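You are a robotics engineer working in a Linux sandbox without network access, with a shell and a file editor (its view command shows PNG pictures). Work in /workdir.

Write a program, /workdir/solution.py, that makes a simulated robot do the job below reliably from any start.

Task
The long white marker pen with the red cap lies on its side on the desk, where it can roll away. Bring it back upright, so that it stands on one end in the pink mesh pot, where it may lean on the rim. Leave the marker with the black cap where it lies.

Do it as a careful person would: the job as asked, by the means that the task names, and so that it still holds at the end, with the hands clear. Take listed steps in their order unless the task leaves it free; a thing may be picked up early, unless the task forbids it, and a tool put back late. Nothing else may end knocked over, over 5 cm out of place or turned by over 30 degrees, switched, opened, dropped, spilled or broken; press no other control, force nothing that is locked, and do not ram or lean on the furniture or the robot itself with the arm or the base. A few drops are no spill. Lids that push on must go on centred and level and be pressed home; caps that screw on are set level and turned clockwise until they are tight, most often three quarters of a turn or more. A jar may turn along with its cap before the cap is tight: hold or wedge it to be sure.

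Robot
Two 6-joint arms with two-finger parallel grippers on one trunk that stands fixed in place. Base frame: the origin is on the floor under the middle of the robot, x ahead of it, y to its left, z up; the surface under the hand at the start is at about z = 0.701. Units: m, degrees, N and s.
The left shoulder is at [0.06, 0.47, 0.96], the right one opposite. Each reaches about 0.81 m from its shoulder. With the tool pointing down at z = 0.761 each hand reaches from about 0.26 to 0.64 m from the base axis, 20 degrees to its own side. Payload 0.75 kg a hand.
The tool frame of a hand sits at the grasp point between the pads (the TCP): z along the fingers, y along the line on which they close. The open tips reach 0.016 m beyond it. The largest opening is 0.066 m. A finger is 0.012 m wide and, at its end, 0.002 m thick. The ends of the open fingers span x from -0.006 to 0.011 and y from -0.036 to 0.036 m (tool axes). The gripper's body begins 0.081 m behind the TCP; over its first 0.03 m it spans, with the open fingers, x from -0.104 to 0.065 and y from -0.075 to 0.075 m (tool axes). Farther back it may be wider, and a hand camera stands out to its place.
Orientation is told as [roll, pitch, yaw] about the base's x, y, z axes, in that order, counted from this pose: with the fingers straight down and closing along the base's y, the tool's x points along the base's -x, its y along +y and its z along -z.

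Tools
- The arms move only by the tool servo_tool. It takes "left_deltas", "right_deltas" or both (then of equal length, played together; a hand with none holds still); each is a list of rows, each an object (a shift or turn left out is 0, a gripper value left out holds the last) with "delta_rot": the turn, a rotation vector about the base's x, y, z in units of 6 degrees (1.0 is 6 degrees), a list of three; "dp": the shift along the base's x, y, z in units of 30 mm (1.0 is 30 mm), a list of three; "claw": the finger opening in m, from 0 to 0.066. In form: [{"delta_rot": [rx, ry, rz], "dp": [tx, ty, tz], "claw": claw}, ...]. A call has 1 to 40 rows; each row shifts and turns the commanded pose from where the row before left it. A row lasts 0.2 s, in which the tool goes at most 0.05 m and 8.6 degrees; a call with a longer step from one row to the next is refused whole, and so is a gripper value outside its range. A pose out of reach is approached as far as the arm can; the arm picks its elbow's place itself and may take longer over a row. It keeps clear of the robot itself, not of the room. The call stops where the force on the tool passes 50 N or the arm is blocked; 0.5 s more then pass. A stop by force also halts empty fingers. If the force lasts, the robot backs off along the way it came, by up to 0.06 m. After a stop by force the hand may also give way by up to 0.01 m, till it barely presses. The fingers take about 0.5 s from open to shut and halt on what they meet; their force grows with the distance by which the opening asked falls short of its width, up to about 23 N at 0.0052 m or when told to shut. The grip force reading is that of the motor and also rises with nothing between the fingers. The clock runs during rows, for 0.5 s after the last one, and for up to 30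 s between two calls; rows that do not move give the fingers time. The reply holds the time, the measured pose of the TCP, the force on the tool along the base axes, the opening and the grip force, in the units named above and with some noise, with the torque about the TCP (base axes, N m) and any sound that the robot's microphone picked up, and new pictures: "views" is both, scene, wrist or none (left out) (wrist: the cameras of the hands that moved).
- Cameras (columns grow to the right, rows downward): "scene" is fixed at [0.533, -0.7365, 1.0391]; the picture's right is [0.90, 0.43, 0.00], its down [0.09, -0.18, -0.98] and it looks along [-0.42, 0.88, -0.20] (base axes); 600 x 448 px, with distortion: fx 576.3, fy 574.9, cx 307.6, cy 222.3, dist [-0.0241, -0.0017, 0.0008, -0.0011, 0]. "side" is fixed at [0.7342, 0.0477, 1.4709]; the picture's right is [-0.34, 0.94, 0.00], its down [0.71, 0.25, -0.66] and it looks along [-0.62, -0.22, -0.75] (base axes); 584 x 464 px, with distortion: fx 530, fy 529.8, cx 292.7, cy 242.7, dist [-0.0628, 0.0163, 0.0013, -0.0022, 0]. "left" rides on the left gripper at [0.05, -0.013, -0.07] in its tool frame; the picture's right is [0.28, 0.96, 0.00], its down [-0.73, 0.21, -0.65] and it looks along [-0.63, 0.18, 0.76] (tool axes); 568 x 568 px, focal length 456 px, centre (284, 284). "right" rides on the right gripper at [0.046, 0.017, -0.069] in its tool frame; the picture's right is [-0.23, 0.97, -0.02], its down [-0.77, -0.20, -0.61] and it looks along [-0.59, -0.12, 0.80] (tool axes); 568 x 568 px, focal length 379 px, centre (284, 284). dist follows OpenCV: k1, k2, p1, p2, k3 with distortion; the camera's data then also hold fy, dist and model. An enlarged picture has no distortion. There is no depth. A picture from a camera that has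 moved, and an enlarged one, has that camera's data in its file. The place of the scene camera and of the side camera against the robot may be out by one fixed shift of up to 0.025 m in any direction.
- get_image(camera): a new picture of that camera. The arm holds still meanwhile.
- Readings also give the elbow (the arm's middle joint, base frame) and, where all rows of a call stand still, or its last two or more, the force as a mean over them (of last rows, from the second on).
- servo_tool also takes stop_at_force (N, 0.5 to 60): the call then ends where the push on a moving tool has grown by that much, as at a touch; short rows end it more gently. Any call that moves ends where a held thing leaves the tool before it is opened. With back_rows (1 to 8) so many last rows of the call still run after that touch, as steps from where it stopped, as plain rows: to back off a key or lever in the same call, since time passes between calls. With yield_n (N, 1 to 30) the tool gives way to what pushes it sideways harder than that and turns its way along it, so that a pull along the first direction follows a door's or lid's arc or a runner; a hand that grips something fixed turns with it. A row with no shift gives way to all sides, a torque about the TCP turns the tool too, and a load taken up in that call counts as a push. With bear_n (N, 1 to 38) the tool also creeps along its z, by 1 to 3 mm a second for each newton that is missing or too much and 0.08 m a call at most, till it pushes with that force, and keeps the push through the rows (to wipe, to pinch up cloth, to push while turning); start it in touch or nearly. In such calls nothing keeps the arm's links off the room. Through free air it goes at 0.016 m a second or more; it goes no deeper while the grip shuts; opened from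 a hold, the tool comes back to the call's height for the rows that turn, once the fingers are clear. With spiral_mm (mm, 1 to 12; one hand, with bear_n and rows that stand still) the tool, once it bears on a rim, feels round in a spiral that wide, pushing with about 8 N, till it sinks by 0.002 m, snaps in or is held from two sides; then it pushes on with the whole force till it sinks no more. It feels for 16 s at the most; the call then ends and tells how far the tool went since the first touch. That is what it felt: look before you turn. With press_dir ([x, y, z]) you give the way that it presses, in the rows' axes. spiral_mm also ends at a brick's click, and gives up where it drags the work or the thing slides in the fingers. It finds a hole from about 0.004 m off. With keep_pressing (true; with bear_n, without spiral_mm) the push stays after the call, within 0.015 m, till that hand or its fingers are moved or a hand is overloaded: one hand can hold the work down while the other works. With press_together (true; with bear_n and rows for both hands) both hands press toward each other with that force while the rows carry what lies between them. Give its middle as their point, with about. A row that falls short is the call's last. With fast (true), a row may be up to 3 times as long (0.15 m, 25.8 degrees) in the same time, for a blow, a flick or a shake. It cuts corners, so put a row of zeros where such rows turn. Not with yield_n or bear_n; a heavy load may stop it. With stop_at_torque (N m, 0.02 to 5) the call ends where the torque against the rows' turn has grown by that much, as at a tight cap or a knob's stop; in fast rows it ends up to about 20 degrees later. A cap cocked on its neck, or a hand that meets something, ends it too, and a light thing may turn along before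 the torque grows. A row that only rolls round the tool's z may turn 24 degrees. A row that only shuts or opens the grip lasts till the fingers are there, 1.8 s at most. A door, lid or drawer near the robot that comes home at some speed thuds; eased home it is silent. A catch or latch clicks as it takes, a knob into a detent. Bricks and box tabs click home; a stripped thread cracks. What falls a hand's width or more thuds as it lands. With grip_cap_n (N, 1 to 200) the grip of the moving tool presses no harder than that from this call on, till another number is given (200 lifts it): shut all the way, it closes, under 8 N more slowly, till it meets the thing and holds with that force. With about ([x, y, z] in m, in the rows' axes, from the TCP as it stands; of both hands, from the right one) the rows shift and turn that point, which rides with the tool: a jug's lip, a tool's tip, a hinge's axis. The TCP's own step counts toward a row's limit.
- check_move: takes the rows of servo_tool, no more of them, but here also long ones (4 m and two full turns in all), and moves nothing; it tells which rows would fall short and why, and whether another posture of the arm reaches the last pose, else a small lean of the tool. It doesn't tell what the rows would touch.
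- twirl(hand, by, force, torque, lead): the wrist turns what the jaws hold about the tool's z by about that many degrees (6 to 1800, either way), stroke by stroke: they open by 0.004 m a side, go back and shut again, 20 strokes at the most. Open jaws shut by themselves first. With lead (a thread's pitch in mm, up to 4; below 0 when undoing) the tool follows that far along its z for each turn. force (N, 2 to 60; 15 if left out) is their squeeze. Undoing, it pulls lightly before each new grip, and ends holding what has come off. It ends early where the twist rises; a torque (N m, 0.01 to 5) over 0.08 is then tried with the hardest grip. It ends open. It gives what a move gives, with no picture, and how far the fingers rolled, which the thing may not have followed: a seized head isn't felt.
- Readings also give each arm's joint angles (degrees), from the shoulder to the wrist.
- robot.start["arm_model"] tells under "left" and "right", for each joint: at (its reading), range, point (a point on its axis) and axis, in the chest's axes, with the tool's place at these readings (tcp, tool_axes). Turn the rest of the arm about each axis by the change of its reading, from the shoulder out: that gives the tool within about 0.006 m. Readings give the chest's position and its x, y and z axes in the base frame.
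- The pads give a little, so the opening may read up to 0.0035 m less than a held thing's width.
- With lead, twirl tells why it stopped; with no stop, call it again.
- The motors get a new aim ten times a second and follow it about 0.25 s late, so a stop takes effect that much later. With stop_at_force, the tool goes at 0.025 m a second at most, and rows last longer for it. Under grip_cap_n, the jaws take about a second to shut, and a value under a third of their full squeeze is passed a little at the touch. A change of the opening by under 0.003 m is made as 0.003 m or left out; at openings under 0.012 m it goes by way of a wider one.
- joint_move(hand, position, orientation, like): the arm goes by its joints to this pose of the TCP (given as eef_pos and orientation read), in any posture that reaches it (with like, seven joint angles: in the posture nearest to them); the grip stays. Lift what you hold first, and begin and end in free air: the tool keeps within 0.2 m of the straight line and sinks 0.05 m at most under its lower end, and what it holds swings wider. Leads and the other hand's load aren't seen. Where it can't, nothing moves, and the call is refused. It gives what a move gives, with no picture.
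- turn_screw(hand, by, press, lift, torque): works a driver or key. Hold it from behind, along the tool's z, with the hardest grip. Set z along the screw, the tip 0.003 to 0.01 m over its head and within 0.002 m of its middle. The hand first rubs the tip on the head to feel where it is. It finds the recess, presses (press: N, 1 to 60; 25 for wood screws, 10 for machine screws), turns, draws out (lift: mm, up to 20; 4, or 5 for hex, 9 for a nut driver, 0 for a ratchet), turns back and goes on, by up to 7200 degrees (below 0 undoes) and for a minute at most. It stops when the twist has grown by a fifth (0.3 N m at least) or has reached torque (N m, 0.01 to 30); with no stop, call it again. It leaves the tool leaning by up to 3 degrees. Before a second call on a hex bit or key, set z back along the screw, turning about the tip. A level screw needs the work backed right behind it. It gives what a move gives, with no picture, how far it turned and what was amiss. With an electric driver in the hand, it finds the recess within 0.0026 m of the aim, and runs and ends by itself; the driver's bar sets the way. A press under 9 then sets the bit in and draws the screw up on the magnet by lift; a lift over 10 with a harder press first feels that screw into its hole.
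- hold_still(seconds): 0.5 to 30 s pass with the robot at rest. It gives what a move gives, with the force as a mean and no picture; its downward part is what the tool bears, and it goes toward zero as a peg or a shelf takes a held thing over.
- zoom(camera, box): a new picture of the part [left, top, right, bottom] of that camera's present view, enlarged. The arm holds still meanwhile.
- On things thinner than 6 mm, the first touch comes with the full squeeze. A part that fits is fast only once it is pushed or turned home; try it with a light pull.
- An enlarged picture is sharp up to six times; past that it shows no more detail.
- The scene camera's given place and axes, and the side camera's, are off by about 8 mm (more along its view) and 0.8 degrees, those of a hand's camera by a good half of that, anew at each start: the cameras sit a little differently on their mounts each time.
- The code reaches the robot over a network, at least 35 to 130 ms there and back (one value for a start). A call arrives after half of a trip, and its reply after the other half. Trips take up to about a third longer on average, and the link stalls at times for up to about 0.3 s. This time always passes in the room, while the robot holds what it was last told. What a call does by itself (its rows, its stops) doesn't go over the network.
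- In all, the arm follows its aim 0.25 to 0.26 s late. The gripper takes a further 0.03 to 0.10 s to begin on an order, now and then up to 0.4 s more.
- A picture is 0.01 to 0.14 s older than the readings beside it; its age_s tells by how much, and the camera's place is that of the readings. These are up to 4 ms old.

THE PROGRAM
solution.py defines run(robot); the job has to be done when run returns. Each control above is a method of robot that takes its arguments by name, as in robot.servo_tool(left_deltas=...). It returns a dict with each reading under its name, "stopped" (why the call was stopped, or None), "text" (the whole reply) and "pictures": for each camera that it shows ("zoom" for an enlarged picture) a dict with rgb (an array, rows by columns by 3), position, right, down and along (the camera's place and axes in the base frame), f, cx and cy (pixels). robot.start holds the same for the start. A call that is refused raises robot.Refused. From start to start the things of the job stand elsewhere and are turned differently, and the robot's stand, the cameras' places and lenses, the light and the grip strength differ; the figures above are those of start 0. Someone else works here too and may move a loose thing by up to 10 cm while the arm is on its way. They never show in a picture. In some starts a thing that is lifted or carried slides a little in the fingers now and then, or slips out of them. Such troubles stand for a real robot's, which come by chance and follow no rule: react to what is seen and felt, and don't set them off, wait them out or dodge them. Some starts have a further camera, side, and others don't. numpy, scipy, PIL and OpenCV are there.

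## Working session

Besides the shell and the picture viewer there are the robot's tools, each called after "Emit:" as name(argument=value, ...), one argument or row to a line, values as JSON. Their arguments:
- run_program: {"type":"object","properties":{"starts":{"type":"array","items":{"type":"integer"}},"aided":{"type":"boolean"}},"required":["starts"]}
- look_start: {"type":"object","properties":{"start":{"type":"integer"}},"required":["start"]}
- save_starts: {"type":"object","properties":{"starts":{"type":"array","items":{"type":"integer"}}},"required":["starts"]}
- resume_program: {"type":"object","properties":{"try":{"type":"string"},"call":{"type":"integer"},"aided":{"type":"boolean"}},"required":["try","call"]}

Start 0 reads:
t: 0.0
left_eef_pos: [0.3516, 0.0439, 1.0119]
left_orientation: [0.7, 0.4, 0.0]
left_ft_force: [-0.4, 0.3, 0.1]
left_wrist_torque: [0.0, 0.07, 0.01]
left_width: 0.066
left_gripper_force: 0.1
left_joint angles: [55.6, 35.3, 0.0, 46.9, -0.1, 98.7, 55.6]
left_elbow: [0.1851, 0.2869, 1.1713]
right_eef_pos: [0.3792, -0.3289, 1.0491]
right_orientation: [-0.2, 0.6, 0.1]
right_ft_force: [0.8, -0.1, 0.1]
right_wrist_torque: [-0.02, -0.02, 0.04]
right_width: 0.066
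right_gripper_force: 0.0
right_joint angles: [23.8, -1.5, 0.0, 94.0, 0.0, 88.3, 23.7]
right_elbow: [0.107, -0.4489, 1.2611]
chest position: [-0.0001, -0.0001, 0.9598]
chest axes: [[1.0, 0.0, 0.0], [0.0, 1.0, 0.0], [0.0, 0.0, 1.0]]
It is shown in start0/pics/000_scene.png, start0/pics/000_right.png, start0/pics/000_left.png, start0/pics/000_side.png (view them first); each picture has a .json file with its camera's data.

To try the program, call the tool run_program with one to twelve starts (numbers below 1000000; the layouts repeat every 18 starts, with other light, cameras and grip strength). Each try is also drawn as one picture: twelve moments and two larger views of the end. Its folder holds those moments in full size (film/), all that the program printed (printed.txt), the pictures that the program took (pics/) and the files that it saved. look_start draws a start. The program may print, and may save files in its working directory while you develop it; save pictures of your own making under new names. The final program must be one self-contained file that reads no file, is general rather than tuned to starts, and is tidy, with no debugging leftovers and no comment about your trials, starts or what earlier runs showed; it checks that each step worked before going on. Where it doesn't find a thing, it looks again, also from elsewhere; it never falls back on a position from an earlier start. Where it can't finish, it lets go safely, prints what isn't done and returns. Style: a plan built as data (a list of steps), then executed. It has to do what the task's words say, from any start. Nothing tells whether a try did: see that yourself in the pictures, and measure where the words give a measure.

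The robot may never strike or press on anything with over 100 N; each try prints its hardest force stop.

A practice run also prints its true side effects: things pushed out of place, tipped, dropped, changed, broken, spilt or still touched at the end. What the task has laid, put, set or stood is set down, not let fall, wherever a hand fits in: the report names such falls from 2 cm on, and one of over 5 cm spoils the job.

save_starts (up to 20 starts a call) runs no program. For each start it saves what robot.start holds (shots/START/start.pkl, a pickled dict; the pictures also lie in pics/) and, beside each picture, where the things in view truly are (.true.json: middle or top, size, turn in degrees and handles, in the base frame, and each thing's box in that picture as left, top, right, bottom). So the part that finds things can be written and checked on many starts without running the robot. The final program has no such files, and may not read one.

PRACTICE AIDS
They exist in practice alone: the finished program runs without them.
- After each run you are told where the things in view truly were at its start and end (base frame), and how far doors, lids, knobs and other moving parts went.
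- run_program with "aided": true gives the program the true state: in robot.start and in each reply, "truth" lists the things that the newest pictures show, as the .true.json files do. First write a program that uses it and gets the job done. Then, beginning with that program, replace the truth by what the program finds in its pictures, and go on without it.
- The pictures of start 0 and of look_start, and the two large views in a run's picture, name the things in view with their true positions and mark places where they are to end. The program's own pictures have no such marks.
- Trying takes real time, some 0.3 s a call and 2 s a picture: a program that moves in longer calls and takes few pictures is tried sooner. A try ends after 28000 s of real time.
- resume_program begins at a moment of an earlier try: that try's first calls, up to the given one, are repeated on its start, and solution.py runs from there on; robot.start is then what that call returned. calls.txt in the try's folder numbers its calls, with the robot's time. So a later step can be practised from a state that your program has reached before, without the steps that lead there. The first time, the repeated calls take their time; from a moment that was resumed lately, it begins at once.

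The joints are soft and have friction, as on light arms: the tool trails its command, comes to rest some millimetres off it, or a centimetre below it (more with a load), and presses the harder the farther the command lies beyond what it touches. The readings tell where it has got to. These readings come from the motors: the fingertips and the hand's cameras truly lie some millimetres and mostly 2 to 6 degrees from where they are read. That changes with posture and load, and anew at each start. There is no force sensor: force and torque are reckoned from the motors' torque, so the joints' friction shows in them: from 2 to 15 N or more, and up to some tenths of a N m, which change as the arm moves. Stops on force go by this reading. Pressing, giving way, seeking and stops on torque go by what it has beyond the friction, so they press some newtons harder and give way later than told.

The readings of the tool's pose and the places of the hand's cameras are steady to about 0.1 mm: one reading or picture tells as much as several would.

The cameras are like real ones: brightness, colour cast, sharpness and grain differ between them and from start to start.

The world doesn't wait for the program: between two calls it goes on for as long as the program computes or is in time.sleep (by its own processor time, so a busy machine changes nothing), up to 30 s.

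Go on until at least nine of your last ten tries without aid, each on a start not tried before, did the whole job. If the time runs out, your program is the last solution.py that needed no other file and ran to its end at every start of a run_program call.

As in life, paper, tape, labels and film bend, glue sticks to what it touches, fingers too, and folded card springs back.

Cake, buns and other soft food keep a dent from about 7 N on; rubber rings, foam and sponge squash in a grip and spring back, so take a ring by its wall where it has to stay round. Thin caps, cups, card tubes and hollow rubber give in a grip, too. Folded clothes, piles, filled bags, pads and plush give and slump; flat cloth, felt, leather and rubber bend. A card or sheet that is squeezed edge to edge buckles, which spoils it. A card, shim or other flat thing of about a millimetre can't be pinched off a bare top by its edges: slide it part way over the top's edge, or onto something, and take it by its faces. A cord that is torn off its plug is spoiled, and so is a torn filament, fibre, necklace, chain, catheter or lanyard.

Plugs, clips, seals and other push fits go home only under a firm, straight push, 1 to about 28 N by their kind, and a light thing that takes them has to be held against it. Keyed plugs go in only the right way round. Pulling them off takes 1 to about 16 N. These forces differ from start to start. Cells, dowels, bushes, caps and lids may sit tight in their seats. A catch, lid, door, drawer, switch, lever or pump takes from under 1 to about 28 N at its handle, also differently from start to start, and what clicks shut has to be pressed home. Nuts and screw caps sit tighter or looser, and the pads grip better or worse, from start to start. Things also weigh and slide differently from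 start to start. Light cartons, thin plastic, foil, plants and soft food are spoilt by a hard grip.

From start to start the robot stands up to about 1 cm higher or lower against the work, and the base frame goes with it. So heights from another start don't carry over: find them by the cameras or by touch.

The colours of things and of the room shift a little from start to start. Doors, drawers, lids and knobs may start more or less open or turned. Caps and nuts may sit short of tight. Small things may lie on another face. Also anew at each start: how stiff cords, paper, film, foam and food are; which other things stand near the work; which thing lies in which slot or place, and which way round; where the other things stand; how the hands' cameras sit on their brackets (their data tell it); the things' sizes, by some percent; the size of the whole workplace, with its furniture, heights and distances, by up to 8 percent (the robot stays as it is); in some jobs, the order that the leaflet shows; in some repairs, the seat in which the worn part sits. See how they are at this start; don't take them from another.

```bash
cd /workdir && ls -laR . | head -50 && cat start0/pics/*.json; nproc; free -g; python3 -c "import cv2, scipy, numpy; print(cv2.__version__, scipy.__version__, numpy.__version__)"; pip list 2>/dev/null
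```

```text
.:
total 16
drwxr-xr-x  4 agent agent 4096 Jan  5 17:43 .
drwxr-xr-x 22 root  root  4096 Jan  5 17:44 ..
drwxr-xr-x  2 agent agent 4096 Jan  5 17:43 pics
drwxr-xr-x  3 agent agent 4096 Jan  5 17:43 start0

./pics:
total 8
drwxr-xr-x 2 agent agent 4096 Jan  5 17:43 .
drwxr-xr-x 4 agent agent 4096 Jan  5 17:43 ..

./start0:
total 12
drwxr-xr-x 3 agent agent 4096 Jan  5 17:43 .
drwxr-xr-x 4 agent agent 4096 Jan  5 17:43 ..
drwxr-xr-x 2 agent agent 4096 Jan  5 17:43 pics

./start0/pics:
total 1584
drwxr-xr-x 2 agent agent   4096 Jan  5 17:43 .
drwxr-xr-x 3 agent agent   4096 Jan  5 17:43 ..
-rw-r--r-- 1 agent agent    198 Jan  1  1970 000_left.json
-rw-r--r-- 1 agent agent 413438 Jan  1  1970 000_left.png
-rw-r--r-- 1 agent agent    198 Jan  1  1970 000_right.json
-rw-r--r-- 1 agent agent 428359 Jan  1  1970 000_right.png
-rw-r--r-- 1 agent agent    276 Jan  1  1970 000_scene.json
-rw-r--r-- 1 agent agent 387063 Jan  1  1970 000_scene.png
-rw-r--r-- 1 agent agent    277 Jan  1  1970 000_side.json
-rw-r--r-- 1 agent agent 361418 Jan  1  1970 000_side.png
{"position": [0.3018, 0.0309, 1.0817], "right": [-0.2797, 0.9599, 0.0173], "down": [0.7316, 0.2015, 0.6513], "along": [0.6217, 0.1948, -0.7587], "f": 455.7, "cx": 284.0, "cy": 284.0, "age_s": 0.085}{"position": [0.3344, -0.3106, 1.1197], "right": [0.2298, 0.973, 0.0209], "down": [0.7771, -0.1964, 0.5981], "along": [0.586, -0.1212, -0.8012], "f": 378.9, "cx": 284.0, "cy": 284.0, "age_s": 0.092}{"position": [0.533, -0.7365, 1.0391], "right": [0.9021, 0.4314, 0.0], "down": [0.0864, -0.1807, -0.9797], "along": [-0.4227, 0.8839, -0.2003], "f": 576.3, "cx": 307.6, "cy": 222.3, "fy": 574.9, "dist": [-0.0241, -0.0017, 0.0008, -0.0011, 0], "model": "radial", "age_s": 0.08}{"position": [0.7342, 0.0477, 1.4709], "right": [-0.3388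, 0.9409, 0.0], "down": [0.7061, 0.2542, -0.6609], "along": [-0.6218, -0.2239, -0.7505], "f": 530.0, "cx": 292.7, "cy": 242.7, "fy": 529.8, "dist": [-0.0628, 0.0163, 0.0013, -0.0022, 0], "model": "radial", "age_s": 0.094}2
               total        used        free      shared  buff/cache   available
Mem:               3           0           3           0           0           3
Swap:              0           0           0
4.12.0 1.16.1 2.3.5
```

View /workdir/start0/pics/000_scene.png

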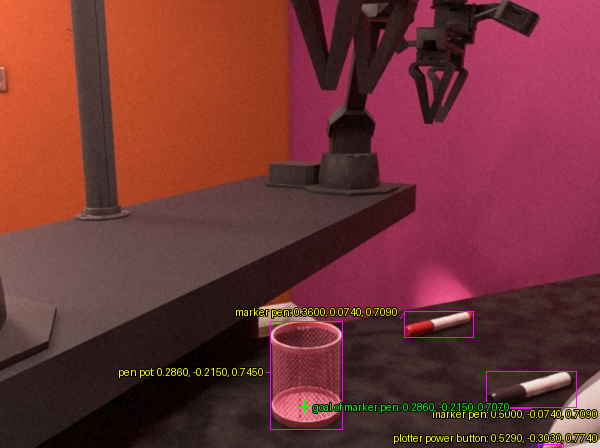

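View /workdir/start0/pics/000_side.png

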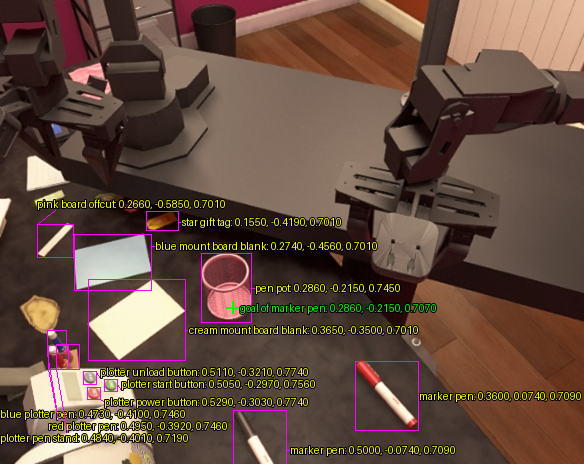

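View /workdir/start0/pics/000_left.png

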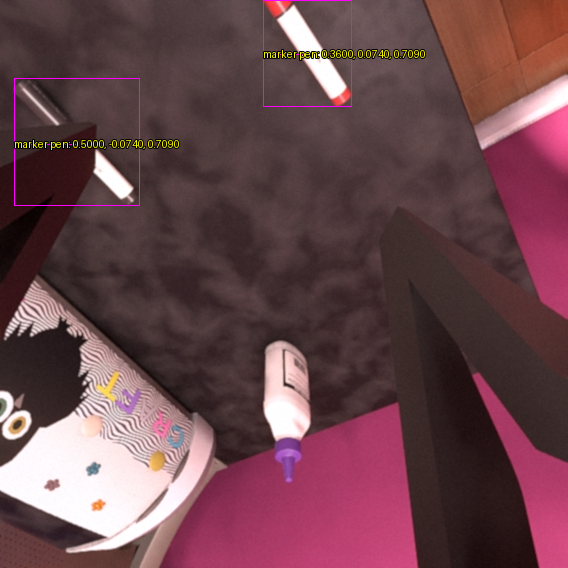

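View /workdir/start0/pics/000_right.png

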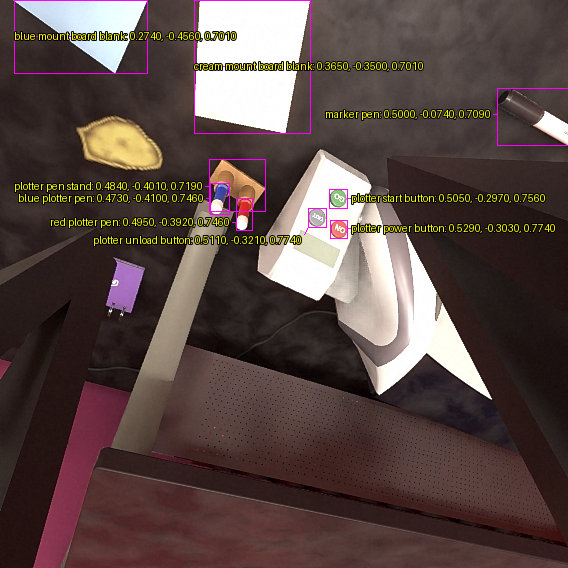

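Emit:
save_starts(
  starts=[0,1,2,3,4,5,6,7,8,9,10,11,12,13,14,15,16,17,18,19],
)

```text
shots/0: start.pkl, pics/000_scene.true.json, pics/000_right.true.json, pics/000_left.true.json, pics/000_side.true.json
shots/1: start.pkl, pics/000_scene.true.json, pics/000_right.true.json, pics/000_left.true.json, pics/000_side.true.json
shots/2: start.pkl, pics/000_scene.true.json, pics/000_right.true.json, pics/000_left.true.json, pics/000_side.true.json
shots/3: start.pkl, pics/000_scene.true.json, pics/000_right.true.json, pics/000_left.true.json, pics/000_side.true.json
shots/4: start.pkl, pics/000_scene.true.json, pics/000_right.true.json, pics/000_left.true.json, pics/000_side.true.json
shots/5: start.pkl, pics/000_scene.true.json, pics/000_right.true.json, pics/000_left.true.json, pics/000_side.true.json
shots/6: start.pkl, pics/000_scene.true.json, pics/000_right.true.json, pics/000_left.true.json, pics/000_side.true.json
shots/7: start.pkl, pics/000_scene.true.json, pics/000_right.true.json, pics/000_left.true.json, pics/000_side.true.json
shots/8: start.pkl, pics/000_scene.true.json, pics/000_right.true.json, pics/000_left.true.json, pics/000_side.true.json
shots/9: start.pkl, pics/000_scene.true.json, pics/000_right.true.json, pics/000_left.true.json, pics/000_side.true.json
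shots/10: start.pkl, pics/000_scene.true.json, pics/000_right.true.json, pics/000_left.true.json, pics/000_side.true.json
shots/11: start.pkl, pics/000_scene.true.json, pics/000_right.true.json, pics/000_left.true.json, pics/000_side.true.json
shots/12: start.pkl, pics/000_scene.true.json, pics/000_right.true.json, pics/000_left.true.json, pics/000_side.true.json
shots/13: start.pkl, pics/000_scene.true.json, pics/000_right.true.json, pics/000_left.true.json, pics/000_side.true.json
shots/14: start.pkl, pics/000_scene.true.json, pics/000_right.true.json, pics/000_left.true.json, pics/000_side.true.json
shots/15: start.pkl, pics/000_scene.true.json, pics/000_right.true.json, pics/000_left.true.json, pics/000_side.true.json
shots/16: start.pkl, pics/000_scene.true.json, pics/000_right.true.json, pics/000_left.true.json, pics/000_side.true.json
shots/17: start.pkl, pics/000_scene.true.json, pics/000_right.true.json, pics/000_left.true.json, pics/000_side.true.json
shots/18: start.pkl, pics/000_scene.true.json, pics/000_right.true.json, pics/000_left.true.json, pics/000_side.true.json
shots/19: start.pkl, pics/000_scene.true.json, pics/000_right.true.json, pics/000_left.true.json, pics/000_side.true.json
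```

```bash
cd /workdir && ls shots/0 shots/0/pics; cat shots/0/pics/000_side.true.json; echo; python3 -c "
import pickle,numpy as np
d=pickle.load(open('shots/0/start.pkl','rb'))
for k,v in d.items():
    if k=='pictures':
        for c,p in v.items(): print(c,{a:(b.shape if a=='rgb' else b) for a,b in p.items()})
    else: print(k,repr(v))
"
```

```text
shots/0:
pics
start.pkl

shots/0/pics:
000_left.json
000_left.png
000_left.true.json
000_right.json
000_right.png
000_right.true.json
000_scene.json
000_scene.png
000_scene.true.json
000_side.json
000_side.png
000_side.true.json
{"time_s": 0.0, "things": [{"name": "marker pen", "centre": [0.36, 0.074, 0.709], "size": [0.122, 0.018, 0.016], "yaw": -124.0, "tilt": 0, "foot_top_z": [0.701, 0.717], "box": [355, 361, 418, 430]}, {"name": "pen pot", "centre": [0.286, -0.215, 0.745], "size": [0.072, 0.072, 0.089], "yaw": 150.0, "tilt": 0, "foot_top_z": [0.701, 0.789], "box": [201, 253, 251, 322]}, {"name": "plotter unload button", "centre": [0.511, -0.321, 0.774], "handles": [[0.51, -0.32, 0.776]], "moves": "slides", "axis": [0.46, -0.45, -0.77], "now": -0.0, "shut_open": [0.0, 0.002], "box": [83, 371, 96, 384]}, {"name": "plotter power button", "centre": [0.529, -0.303, 0.774], "handles": [[0.528, -0.301, 0.776]], "moves": "slides", "axis": [0.46, -0.45, -0.77], "now": -0.0, "shut_open": [0.0, 0.002], "box": [87, 387, 100, 399]}, {"name": "plotter start button", "centre": [0.505, -0.297, 0.756], "handles": [[0.503, -0.296, 0.758]], "moves": "slides", "axis": [0.46, -0.45, -0.77], "now": -0.0, "shut_open": [0.0, 0.002], "box": [104, 379, 117, 391]}, {"name": "blue plotter pen", "centre": [0.473, -0.41, 0.746], "size": [0.014, 0.014, 0.08], "yaw": -141.0, "tilt": 0, "foot_top_z": [0.706, 0.786], "box": [47, 330, 66, 353]}, {"name":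 "red plotter pen", "centre": [0.495, -0.392, 0.746], "size": [0.014, 0.014, 0.08], "yaw": -141.0, "tilt": 0, "foot_top_z": [0.706, 0.786], "box": [48, 345, 68, 369]}, {"name": "cream mount board blank", "centre": [0.365, -0.35, 0.701], "size": [0.093, 0.131, 0.001], "yaw": -115.0, "tilt": 0, "foot_top_z": [0.701, 0.702], "box": [88, 279, 185, 360]}, {"name": "plotter pen stand", "centre": [0.484, -0.401, 0.719], "size": [0.056, 0.03, 0.037], "yaw": -141.0, "tilt": 0, "foot_top_z": [0.701, 0.738], "box": [56, 344, 79, 369]}, {"name": "marker pen", "centre": [0.5, -0.074, 0.709], "size": [0.122, 0.018, 0.016], "yaw": -129.0, "tilt": 0, "foot_top_z": [0.701, 0.717], "box": [233, 410, 286, 491]}, {"name": "blue mount board blank", "centre": [0.274, -0.456, 0.701], "size": [0.093, 0.131, 0.001], "yaw": -142.0, "tilt": 0, "foot_top_z": [0.701, 0.702], "box": [74, 234, 151, 290]}, {"name": "star gift tag", "centre": [0.155, -0.419, 0.701], "size": [0.028, 0.056, 0.001], "yaw": -130.0, "tilt": 0, "foot_top_z": [0.701, 0.702], "box": [146, 211, 178, 230]}, {"name": "pink board offcut", "centre": [0.266, -0.585, 0.701], "size": [0.015, 0.084, 0.001], "yaw": -94.0, "tilt": 0, "foot_top_z": [0.701, 0.702], "box": [37, 224, 73, 257]}]}
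stopped None
text 't: 0.0\nleft_eef_pos: [0.3516, 0.0439, 1.0119]\nleft_orientation: [0.7, 0.4, 0.0]\nleft_ft_force: [-0.4, 0.3, 0.1]\nleft_wrist_torque: [0.0, 0.07, 0.01]\nleft_width: 0.066\nleft_gripper_force: 0.1\nleft_joint angles: [55.6, 35.3, 0.0, 46.9, -0.1, 98.7, 55.6]\nleft_elbow: [0.1851, 0.2869, 1.1713]\nright_eef_pos: [0.3792, -0.3289, 1.0491]\nright_orientation: [-0.2, 0.6, 0.1]\nright_ft_force: [0.8, -0.1, 0.1]\nright_wrist_torque: [-0.02, -0.02, 0.04]\nright_width: 0.066\nright_gripper_force: 0.0\nright_joint angles: [23.8, -1.5, 0.0, 94.0, 0.0, 88.3, 23.7]\nright_elbow: [0.107, -0.4489, 1.2611]\nchest position: [-0.0001, -0.0001, 0.9598]\nchest axes: [[1.0, 0.0, 0.0], [0.0, 1.0, 0.0], [0.0, 0.0, 1.0]]'
t 0.0
left_eef_pos [0.3516, 0.0439, 1.0119]
left_orientation [0.7, 0.4, 0.0]
left_ft_force [-0.4, 0.3, 0.1]
left_wrist_torque [0.0, 0.07, 0.01]
left_width 0.066
left_gripper_force 0.1
left_joint angles [55.6, 35.3, 0.0, 46.9, -0.1, 98.7, 55.6]
left_elbow [0.1851, 0.2869, 1.1713]
right_eef_pos [0.3792, -0.3289, 1.0491]
right_orientation [-0.2, 0.6, 0.1]
right_ft_force [0.8, -0.1, 0.1]
right_wrist_torque [-0.02, -0.02, 0.04]
right_width 0.066
right_gripper_force 0.0
right_joint angles [23.8, -1.5, 0.0, 94.0, 0.0, 88.3, 23.7]
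right_elbow [0.107, -0.4489, 1.2611]
chest position [-0.0001, -0.0001, 0.9598]
chest axes [[1.0, 0.0, 0.0], [0.0, 1.0, 0.0], [0.0, 0.0, 1.0]]
scene {'position': array([ 0.533 , -0.7365,  1.0391]), 'right': array([0.9021, 0.4314, 0.    ]), 'down': array([ 0.0864, -0.1807, -0.9797]), 'along': array([-0.4227,  0.8839, -0.2003]), 'f': 576.3, 'cx': 307.6, 'cy': 222.3, 'fy': 574.9, 'dist': array([-0.0241, -0.0017,  0.0008, -0.0011,  0.    ]), 'model': 'radial', 'age_s': 0.08, 'rgb': (448, 600, 3)}
right {'position': array([ 0.3344, -0.3106,  1.1197]), 'right': array([0.2298, 0.973 , 0.0209]), 'down': array([ 0.7771, -0.1964,  0.5981]), 'along': array([ 0.586 , -0.1212, -0.8012]), 'f': 378.9, 'cx': 284.0, 'cy': 284.0, 'age_s': 0.092, 'rgb': (568, 568, 3)}
left {'position': array([0.3018, 0.0309, 1.0817]), 'right': array([-0.2797,  0.9599,  0.0173]), 'down': array([0.7316, 0.2015, 0.6513]), 'along': array([ 0.6217,  0.1948, -0.7587]), 'f': 455.7, 'cx': 284.0, 'cy': 284.0, 'age_s': 0.085, 'rgb': (568, 568, 3)}
side {'position': array([0.7342, 0.0477, 1.4709]), 'right': array([-0.3388,  0.9409,  0.    ]), 'down': array([ 0.7061,  0.2542, -0.6609]), 'along': array([-0.6218, -0.2239, -0.7505]), 'f': 530.0, 'cx': 292.7, 'cy': 242.7, 'fy': 529.8, 'dist': array([-0.0628,  0.0163,  0.0013, -0.0022,  0.    ]), 'model': 'radial', 'age_s': 0.094, 'rgb': (464, 584, 3)}
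arm_model {'left': {'at': [55.63, 35.25, 0.0, 46.9, -0.06, 98.66, 55.59], 'range': [[-175.0, 175.0], [-104.0, 70.0], [0.0, 0.0], [2.0, 178.0], [-175.0, 175.0], [-105.0, 126.0], [-175.0, 175.0]], 'point': [[0.06, 0.47, -0.048], [0.06, 0.47, 0.0], [0.06, 0.47, 0.0], [0.1852, 0.2869, 0.2106], [0.297, 0.1234, 0.2379], [0.3529, 0.0416, 0.2516], [0.3522, 0.0429, 0.1469]], 'axis': [[0.0, 0.0, -1.0], [0.8254, 0.5645, 0.0], [0.0, 0.0, 0.0], [0.8254, 0.5645, 0.0], [-0.5592, 0.8177, -0.1366], [0.8254, 0.5646, 0.001], [0.0072, -0.0122, 0.9999]], 'slides': [False, False, False, False, False, False, False], 'tcp': [0.3516, 0.0441, 0.0519], 'tool_axes': [[-1.0, -0.0002, 0.0064], [-0.0002, 0.9999, 0.0122], [-0.0064, 0.0122, -0.9999]]}, 'right': {'at': [23.83, -1.54, 0.0, 93.95, 0.03, 88.27, 23.67], 'range': [[-175.0, 175.0], [-104.0, 70.0], [0.0, 0.0], [2.0, 178.0], [-175.0, 175.0], [-105.0, 126.0], [-175.0, 175.0]], 'point': [[0.06, -0.47, -0.0481], [0.06, -0.47, 0.0], [0.06, -0.47, 0.0], [0.1071, -0.4492, 0.3015], [0.2899, -0.3685, 0.2931], [0.3813, -0.3281, 0.2889], [0.3801, -0.3285, 0.1841]], 'axis': [[0.0, 0.0, 1.0], [-0.4041, 0.9147, 0.0], [0.0, 0.0, 0.0], [-0.4041, 0.9147, 0.0], [0.9139, 0.4037, -0.0421], [-0.404, 0.9147, 0.0005], [-0.0111, -0.0043, -0.9999]], 'slides': [False, False, False, False, False, False, False], 'tcp': [0.3791, -0.329, 0.0891], 'tool_axes': [[-0.9999, -0.0019, 0.0103], [-0.0019, 1.0, -0.0043], [-0.0103, -0.0043, -0.9999]]}}
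```

```bash
cd /workdir && mkdir -p dev && cat > dev/summ.py <<'E'
import pickle,json,glob,sys,numpy as np
for s in sorted(int(x.split('/')[1]) for x in glob.glob('shots/*')):
    if len(sys.argv)>1 and s<int(sys.argv[1]): continue
    d=pickle.load(open(f'shots/{s}/start.pkl','rb'))
    print('==',s,list(d['pictures']),'L',d['left_eef_pos'],'R',d['right_eef_pos'],'scene',d['pictures']['scene']['position'],d['pictures']['scene']['along'], d['chest position'], d['arm_model']['left']['point'][1])
    th={}
    for c in d['pictures']:
        for t in json.load(open(f'shots/{s}/pics/000_{c}.true.json'))['things']:
            if t['name'] in('marker pen','pen pot'):
                th.setdefault((t['name'],tuple(t['centre']),tuple(t['size']),t['yaw'],tuple(t['foot_top_z'])),[]).append(c)
    for k,v in th.items(): print('   ',k,v)
E
python3 dev/summ.py
cat > dev/mont.py <<'E'
import pickle,sys,numpy as np,cv2
cam=sys.argv[1]; ss=list(range(int(sys.argv[2]),int(sys.argv[3])))
ims=[]
for s in ss:
    d=pickle.load(open(f'shots/{s}/start.pkl','rb'))
    if cam in d['pictures']: im=d['pictures'][cam]['rgb'][:,:,::-1].copy()
    else: im=np.zeros((400,500,3),np.uint8)
    im=cv2.resize(im,(500,390),interpolation=cv2.INTER_AREA); cv2.putText(im,str(s),(5,25),0,1,(0,255,0),2); ims.append(im)
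while len(ims)%3: ims.append(ims[0]*0)
cv2.imwrite(sys.argv[4],np.vstack([np.hstack(ims[i:i+3]) for i in range(0,len(ims),3)]))
E
python3 dev/mont.py scene 0 9 dev/m1.png; python3 dev/mont.py scene 9 18 dev/m2.png; python3 dev/mont.py side 0 9 dev/m3.png;python3 dev/mont.py side 9 18 dev/m4.png
```

```text
== 0 ['scene', 'right', 'left', 'side'] L [0.3516, 0.0439, 1.0119] R [0.3792, -0.3289, 1.0491] scene [ 0.533  -0.7365  1.0391] [-0.4227  0.8839 -0.2003] [-0.0001, -0.0001, 0.9598] [0.06, 0.47, 0.0]
    ('marker pen', (0.36, 0.074, 0.709), (0.122, 0.018, 0.016), -124.0, (0.701, 0.717)) ['scene', 'right', 'left', 'side']
    ('pen pot', (0.286, -0.215, 0.745), (0.072, 0.072, 0.089), 150.0, (0.701, 0.789)) ['scene', 'right', 'left', 'side']
    ('marker pen', (0.5, -0.074, 0.709), (0.122, 0.018, 0.016), -129.0, (0.701, 0.717)) ['scene', 'right', 'left', 'side']
== 1 ['scene', 'right', 'left', 'side'] L [0.2659, 0.1179, 1.115] R [0.2623, -0.1248, 1.1296] scene [0.8442 0.3935 1.3228] [-0.7219 -0.5549 -0.4135] [0.0, 0.0, 0.96] [0.06, 0.47, 0.0]
    ('marker pen', (0.285, 0.158, 0.809), (0.139, 0.021, 0.019), -54.0, (0.8, 0.818)) ['scene', 'right', 'left', 'side']
    ('pen pot', (0.453, -0.162, 0.85), (0.082, 0.082, 0.101), 36.0, (0.8, 0.901)) ['scene', 'right', 'left', 'side']
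    ('marker pen', (0.554, 0.149, 0.809), (0.139, 0.021, 0.019), -88.0, (0.8, 0.818)) ['scene', 'right', 'left', 'side']
== 2 ['scene', 'right', 'left', 'side'] L [0.3372, 0.2479, 1.0737] R [0.3413, -0.0915, 0.9909] scene [ 0.9298 -0.7135  1.1057] [-0.6584  0.7334 -0.1695] [-0.0001, 0.0001, 0.96] [0.06, 0.47, 0.0]
    ('marker pen', (0.338, 0.164, 0.715), (0.137, 0.021, 0.018), -107.0, (0.706, 0.725)) ['scene', 'right', 'left', 'side']
    ('pen pot', (0.383, -0.061, 0.756), (0.081, 0.081, 0.1), 74.0, (0.706, 0.806)) ['scene', 'right', 'left', 'side']
    ('marker pen', (0.495, 0.108, 0.715), (0.137, 0.021, 0.018), -86.0, (0.706, 0.725)) ['scene', 'right', 'left', 'side']
== 3 ['scene', 'right', 'left', 'side'] L [0.3517, 0.0399, 0.9949] R [0.3764, -0.2743, 1.0708] scene [ 0.8831 -0.3878  1.101 ] [-0.871   0.4188 -0.2567] [-0.0, -0.0, 0.9601] [0.06, 0.47, 0.0]
    ('marker pen', (0.383, 0.014, 0.723), (0.134, 0.02, 0.018), 153.0, (0.714, 0.732)) ['scene', 'right', 'left', 'side']
    ('pen pot', (0.38, -0.163, 0.763), (0.079, 0.079, 0.097), 161.0, (0.714, 0.811)) ['scene', 'right', 'left', 'side']
    ('marker pen', (0.541, 0.082, 0.723), (0.134, 0.02, 0.018), -94.0, (0.714, 0.732)) ['scene', 'right', 'left', 'side']
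== 4 ['scene', 'right', 'left', 'side'] L [0.2922, 0.1999, 1.1044] R [0.3002, -0.4705, 1.1574] scene [ 0.7427 -1.1691  1.393 ] [-0.3456  0.8992 -0.2683] [0.0001, 0.0001, 0.9599] [0.06, 0.47, 0.0]
    ('marker pen', (0.451, 0.259, 0.816), (0.154, 0.023, 0.021), -46.0, (0.806, 0.827)) ['scene', 'right', 'left', 'side']
    ('pen pot', (0.486, -0.006, 0.862), (0.091, 0.091, 0.112), 162.0, (0.806, 0.918)) ['scene', 'right', 'left', 'side']
    ('marker pen', (0.548, 0.125, 0.816), (0.154, 0.023, 0.021), -90.0, (0.806, 0.827)) ['scene', 'right', 'left', 'side']
== 5 ['scene', 'right', 'left', 'side'] L [0.391, 0.2574, 1.0343] R [0.3449, -0.0767, 0.9776] scene [ 0.7701 -0.8693  1.0785] [-0.3793  0.9128 -0.1515] [0.0, -0.0001, 0.9599] [0.06, 0.47, 0.0]
    ('marker pen', (0.365, 0.273, 0.714), (0.121, 0.018, 0.016), -129.0, (0.706, 0.722)) ['scene', 'right', 'left', 'side']
    ('pen pot', (0.528, -0.017, 0.749), (0.071, 0.071, 0.087), 152.0, (0.706, 0.793)) ['scene', 'right', 'left', 'side']
    ('marker pen', (0.539, 0.184, 0.714), (0.121, 0.018, 0.016), -83.0, (0.706, 0.722)) ['scene', 'right', 'left', 'side']
== 6 ['scene', 'right', 'left', 'side'] L [0.2757, 0.0914, 1.0684] R [0.3887, -0.2114, 1.004] scene [-0.1963 -0.4669  1.152 ] [ 0.7072  0.6565 -0.2625] [0.0001, -0.0001, 0.96] [0.06, 0.47, 0.0]
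    ('marker pen', (0.335, 0.065, 0.728), (0.137, 0.021, 0.018), 94.0, (0.719, 0.737)) ['scene', 'right', 'left', 'side']
    ('pen pot', (0.424, -0.069, 0.769), (0.081, 0.081, 0.099), -82.0, (0.719, 0.818)) ['scene', 'right', 'left', 'side']
    ('marker pen', (0.55, 0.046, 0.728), (0.137, 0.021, 0.018), -96.0, (0.719, 0.737)) ['scene', 'right', 'left', 'side']
== 7 ['scene', 'right', 'left', 'side'] L [0.306, 0.1778, 1.0647] R [0.3439, -0.0836, 0.9841] scene [0.7934 0.4598 1.1681] [-0.6709 -0.6013 -0.4339] [-0.0, 0.0002, 0.9601] [0.06, 0.47, 0.0]
    ('marker pen', (0.451, 0.141, 0.697), (0.119, 0.018, 0.016), -65.0, (0.689, 0.705)) ['scene', 'right', 'left', 'side']
    ('pen pot', (0.405, -0.013, 0.732), (0.071, 0.071, 0.087), -103.0, (0.689, 0.776)) ['scene', 'right', 'left', 'side']
    ('marker pen', (0.516, 0.12, 0.697), (0.119, 0.018, 0.016), -89.0, (0.689, 0.705)) ['scene', 'right', 'left', 'side']
== 8 ['scene', 'right', 'left', 'side'] L [0.2783, 0.0831, 1.0768] R [0.2613, -0.1268, 1.0777] scene [ 0.6178 -0.6301  1.1911] [-0.3844  0.888  -0.2522] [0.0001, -0.0004, 0.9601] [0.06, 0.47, 0.0]
    ('marker pen', (0.354, 0.033, 0.798), (0.143, 0.022, 0.019), -116.0, (0.788, 0.808)) ['scene', 'right', 'left', 'side']
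    ('pen pot', (0.474, -0.1, 0.841), (0.085, 0.085, 0.104), 145.0, (0.788, 0.893)) ['scene', 'right', 'left', 'side']
    ('marker pen', (0.548, 0.143, 0.798), (0.143, 0.022, 0.019), -87.0, (0.788, 0.808)) ['scene', 'right', 'left', 'side']
== 9 ['scene', 'right', 'left', 'side'] L [0.2713, 0.1031, 1.0883] R [0.3488, -0.2317, 1.0882] scene [ 0.8686 -0.6189  1.2644] [-0.6331  0.692  -0.3469] [0.0, 0.0001, 0.9599] [0.06, 0.47, 0.0]
    ('marker pen', (0.518, 0.188, 0.812), (0.136, 0.021, 0.018), -178.0, (0.803, 0.822)) ['scene', 'right', 'left', 'side']
    ('pen pot', (0.42, -0.277, 0.853), (0.08, 0.08, 0.099), 53.0, (0.803, 0.902)) ['scene', 'right', 'left', 'side']
    ('marker pen', (0.58, 0.03, 0.812), (0.136, 0.021, 0.018), -93.0, (0.803, 0.822)) ['scene', 'right', 'left', 'side']
== 10 ['scene', 'right', 'left', 'side'] L [0.2725, 0.1004, 1.0829] R [0.2717, -0.1021, 1.0829] scene [ 0.2148 -0.6449  1.2847] [ 0.1723  0.9099 -0.3775] [0.0001, 0.0001, 0.9598] [0.06, 0.47, 0.0]
    ('marker pen', (0.367, 0.098, 0.808), (0.136, 0.021, 0.018), 37.0, (0.799, 0.817)) ['scene', 'right', 'left', 'side']
    ('pen pot', (0.449, -0.118, 0.848), (0.081, 0.081, 0.099), -38.0, (0.799, 0.897)) ['scene', 'right', 'left', 'side']
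    ('marker pen', (0.557, 0.084, 0.808), (0.136, 0.021, 0.018), -92.0, (0.799, 0.817)) ['scene', 'right', 'left', 'side']
== 11 ['scene', 'right', 'left', 'side'] L [0.3403, 0.097, 0.9997] R [0.3715, -0.1922, 0.9999] scene [-0.1611 -0.5329  1.122 ] [ 0.6125  0.7553 -0.2334] [-0.0001, -0.0, 0.9598] [0.06, 0.47, 0.0]
    ('marker pen', (0.312, 0.043, 0.728), (0.131, 0.02, 0.018), -88.0, (0.719, 0.737)) ['scene', 'right', 'left', 'side']
    ('pen pot', (0.406, -0.066, 0.767), (0.078, 0.078, 0.095), 82.0, (0.719, 0.814)) ['scene', 'right', 'left', 'side']
    ('marker pen', (0.485, 0.082, 0.728), (0.131, 0.02, 0.018), -90.0, (0.719, 0.737)) ['scene', 'right', 'left', 'side']
== 12 ['scene', 'right', 'left', 'side'] L [0.3091, 0.1724, 1.0712] R [0.2662, -0.1157, 1.1031] scene [ 0.899  -0.7614  1.2787] [-0.6221  0.7345 -0.2711] [-0.0001, 0.0, 0.9599] [0.06, 0.47, 0.0]
    ('marker pen', (0.351, 0.138, 0.795), (0.136, 0.021, 0.018), -155.0, (0.785, 0.804)) ['scene', 'right', 'left', 'side']
    ('pen pot', (0.37, -0.106, 0.835), (0.081, 0.081, 0.099), -159.0, (0.785, 0.884)) ['scene', 'right', 'left', 'side']
    ('marker pen', (0.562, 0.108, 0.795), (0.136, 0.021, 0.018), -89.0, (0.785, 0.804)) ['scene', 'right', 'left', 'side']
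== 13 ['scene', 'right', 'left', 'side'] L [0.2603, 0.129, 1.0986] R [0.3151, -0.1628, 1.0962] scene [ 0.477  -0.667   1.0218] [-0.2376  0.9636 -0.1225] [0.0001, 0.0, 0.96] [0.06, 0.47, 0.0]
    ('marker pen', (0.329, 0.062, 0.711), (0.135, 0.02, 0.018), 81.0, (0.702, 0.72)) ['scene', 'right', 'left', 'side']
    ('pen pot', (0.445, -0.093, 0.751), (0.08, 0.08, 0.098), 17.0, (0.702, 0.8)) ['scene', 'right', 'left', 'side']
== 14 ['scene', 'right', 'left', 'side'] L [0.3538, -0.0016, 0.9904] R [0.3369, -0.314, 1.0683] scene [0.7742 0.2244 1.0825] [-0.819  -0.5134 -0.2562] [-0.0, -0.0001, 0.9601] [0.06, 0.47, 0.0]
    ('marker pen', (0.308, -0.028, 0.725), (0.125, 0.019, 0.017), -29.0, (0.717, 0.733)) ['scene', 'right', 'left', 'side']
    ('pen pot', (0.326, -0.216, 0.762), (0.074, 0.074, 0.09), 30.0, (0.717, 0.807)) ['scene', 'right', 'left', 'side']
    ('marker pen', (0.501, 0.024, 0.725), (0.125, 0.019, 0.017), -96.0, (0.717, 0.733)) ['scene', 'right', 'left', 'side']
== 15 ['scene', 'right', 'left', 'side'] L [0.3157, 0.1608, 1.0544] R [0.3316, -0.1245, 1.0278] scene [ 0.7535 -0.8657  1.2711] [-0.4231  0.8289 -0.3659] [0.0, 0.0001, 0.9599] [0.06, 0.47, 0.0]
    ('marker pen', (0.359, 0.129, 0.71), (0.12, 0.018, 0.016), -15.0, (0.702, 0.718)) ['scene', 'right', 'left', 'side']
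    ('pen pot', (0.47, -0.088, 0.745), (0.071, 0.071, 0.087), 154.0, (0.702, 0.789)) ['scene', 'right', 'left', 'side']
    ('marker pen', (0.558, 0.063, 0.71), (0.12, 0.018, 0.016), -91.0, (0.702, 0.718)) ['scene', 'right', 'left', 'side']
== 16 ['scene', 'right', 'left', 'side'] L [0.3399, 0.0991, 1.0408] R [0.2627, -0.1232, 1.0974] scene [ 0.0434 -0.6294  1.1742] [ 0.3567  0.8822 -0.3073] [-0.0002, 0.0, 0.9601] [0.06, 0.47, 0.0]
    ('marker pen', (0.329, 0.093, 0.737), (0.138, 0.021, 0.018), -64.0, (0.728, 0.746)) ['scene', 'right', 'left', 'side']
    ('pen pot', (0.406, -0.124, 0.778), (0.082, 0.082, 0.1), 153.0, (0.728, 0.828)) ['scene', 'right', 'left', 'side']
    ('marker pen', (0.485, 0.101, 0.737), (0.138, 0.021, 0.018), -87.0, (0.728, 0.746)) ['scene', 'right', 'left', 'side']
== 17 ['scene', 'right', 'left', 'side'] L [0.2863, 0.0502, 1.0802] R [0.3312, -0.2567, 1.0823] scene [ 0.6963 -0.6895  1.1632] [-0.4584  0.8646 -0.2057] [0.0001, 0.0003, 0.9602] [0.06, 0.47, 0.0]
    ('marker pen', (0.435, 0.008, 0.809), (0.132, 0.02, 0.018), -96.0, (0.8, 0.817)) ['scene', 'right', 'left', 'side']
    ('pen pot', (0.533, -0.193, 0.848), (0.078, 0.078, 0.096), -108.0, (0.8, 0.896)) ['scene', 'right', 'left', 'side']
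    ('marker pen', (0.586, 0.047, 0.809), (0.132, 0.02, 0.018), -92.0, (0.8, 0.817)) ['scene', 'right', 'left', 'side']
== 18 ['scene', 'right', 'left', 'side'] L [0.2883, 0.0359, 1.0468] R [0.3257, -0.2625, 1.09] scene [ 0.3271 -0.6929  1.1852] [-0.2017  0.8779 -0.4344] [0.0, -0.0001, 0.96] [0.06, 0.47, 0.0]
    ('marker pen', (0.36, 0.074, 0.709), (0.122, 0.018, 0.016), -124.0, (0.701, 0.717)) ['scene', 'right', 'left', 'side']
    ('pen pot', (0.286, -0.215, 0.745), (0.072, 0.072, 0.089), 150.0, (0.701, 0.789)) ['scene', 'right', 'left', 'side']
    ('marker pen', (0.5, -0.074, 0.709), (0.122, 0.018, 0.016), -129.0, (0.701, 0.717)) ['scene', 'right', 'left', 'side']
== 19 ['scene', 'right', 'left', 'side'] L [0.2756, 0.0917, 1.1102] R [0.2751, -0.0924, 1.0862] scene [-0.1906  0.5463  1.2594] [ 0.5966 -0.7199 -0.3547] [0.0, 0.0001, 0.96] [0.06, 0.47, 0.0]
    ('marker pen', (0.285, 0.158, 0.809), (0.139, 0.021, 0.019), -54.0, (0.8, 0.818)) ['scene', 'right', 'left', 'side']
    ('pen pot', (0.453, -0.162, 0.85), (0.082, 0.082, 0.101), 36.0, (0.8, 0.901)) ['scene', 'right', 'left', 'side']
    ('marker pen', (0.554, 0.149, 0.809), (0.139, 0.021, 0.019), -88.0, (0.8, 0.818)) ['scene', 'right', 'left', 'side']
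```

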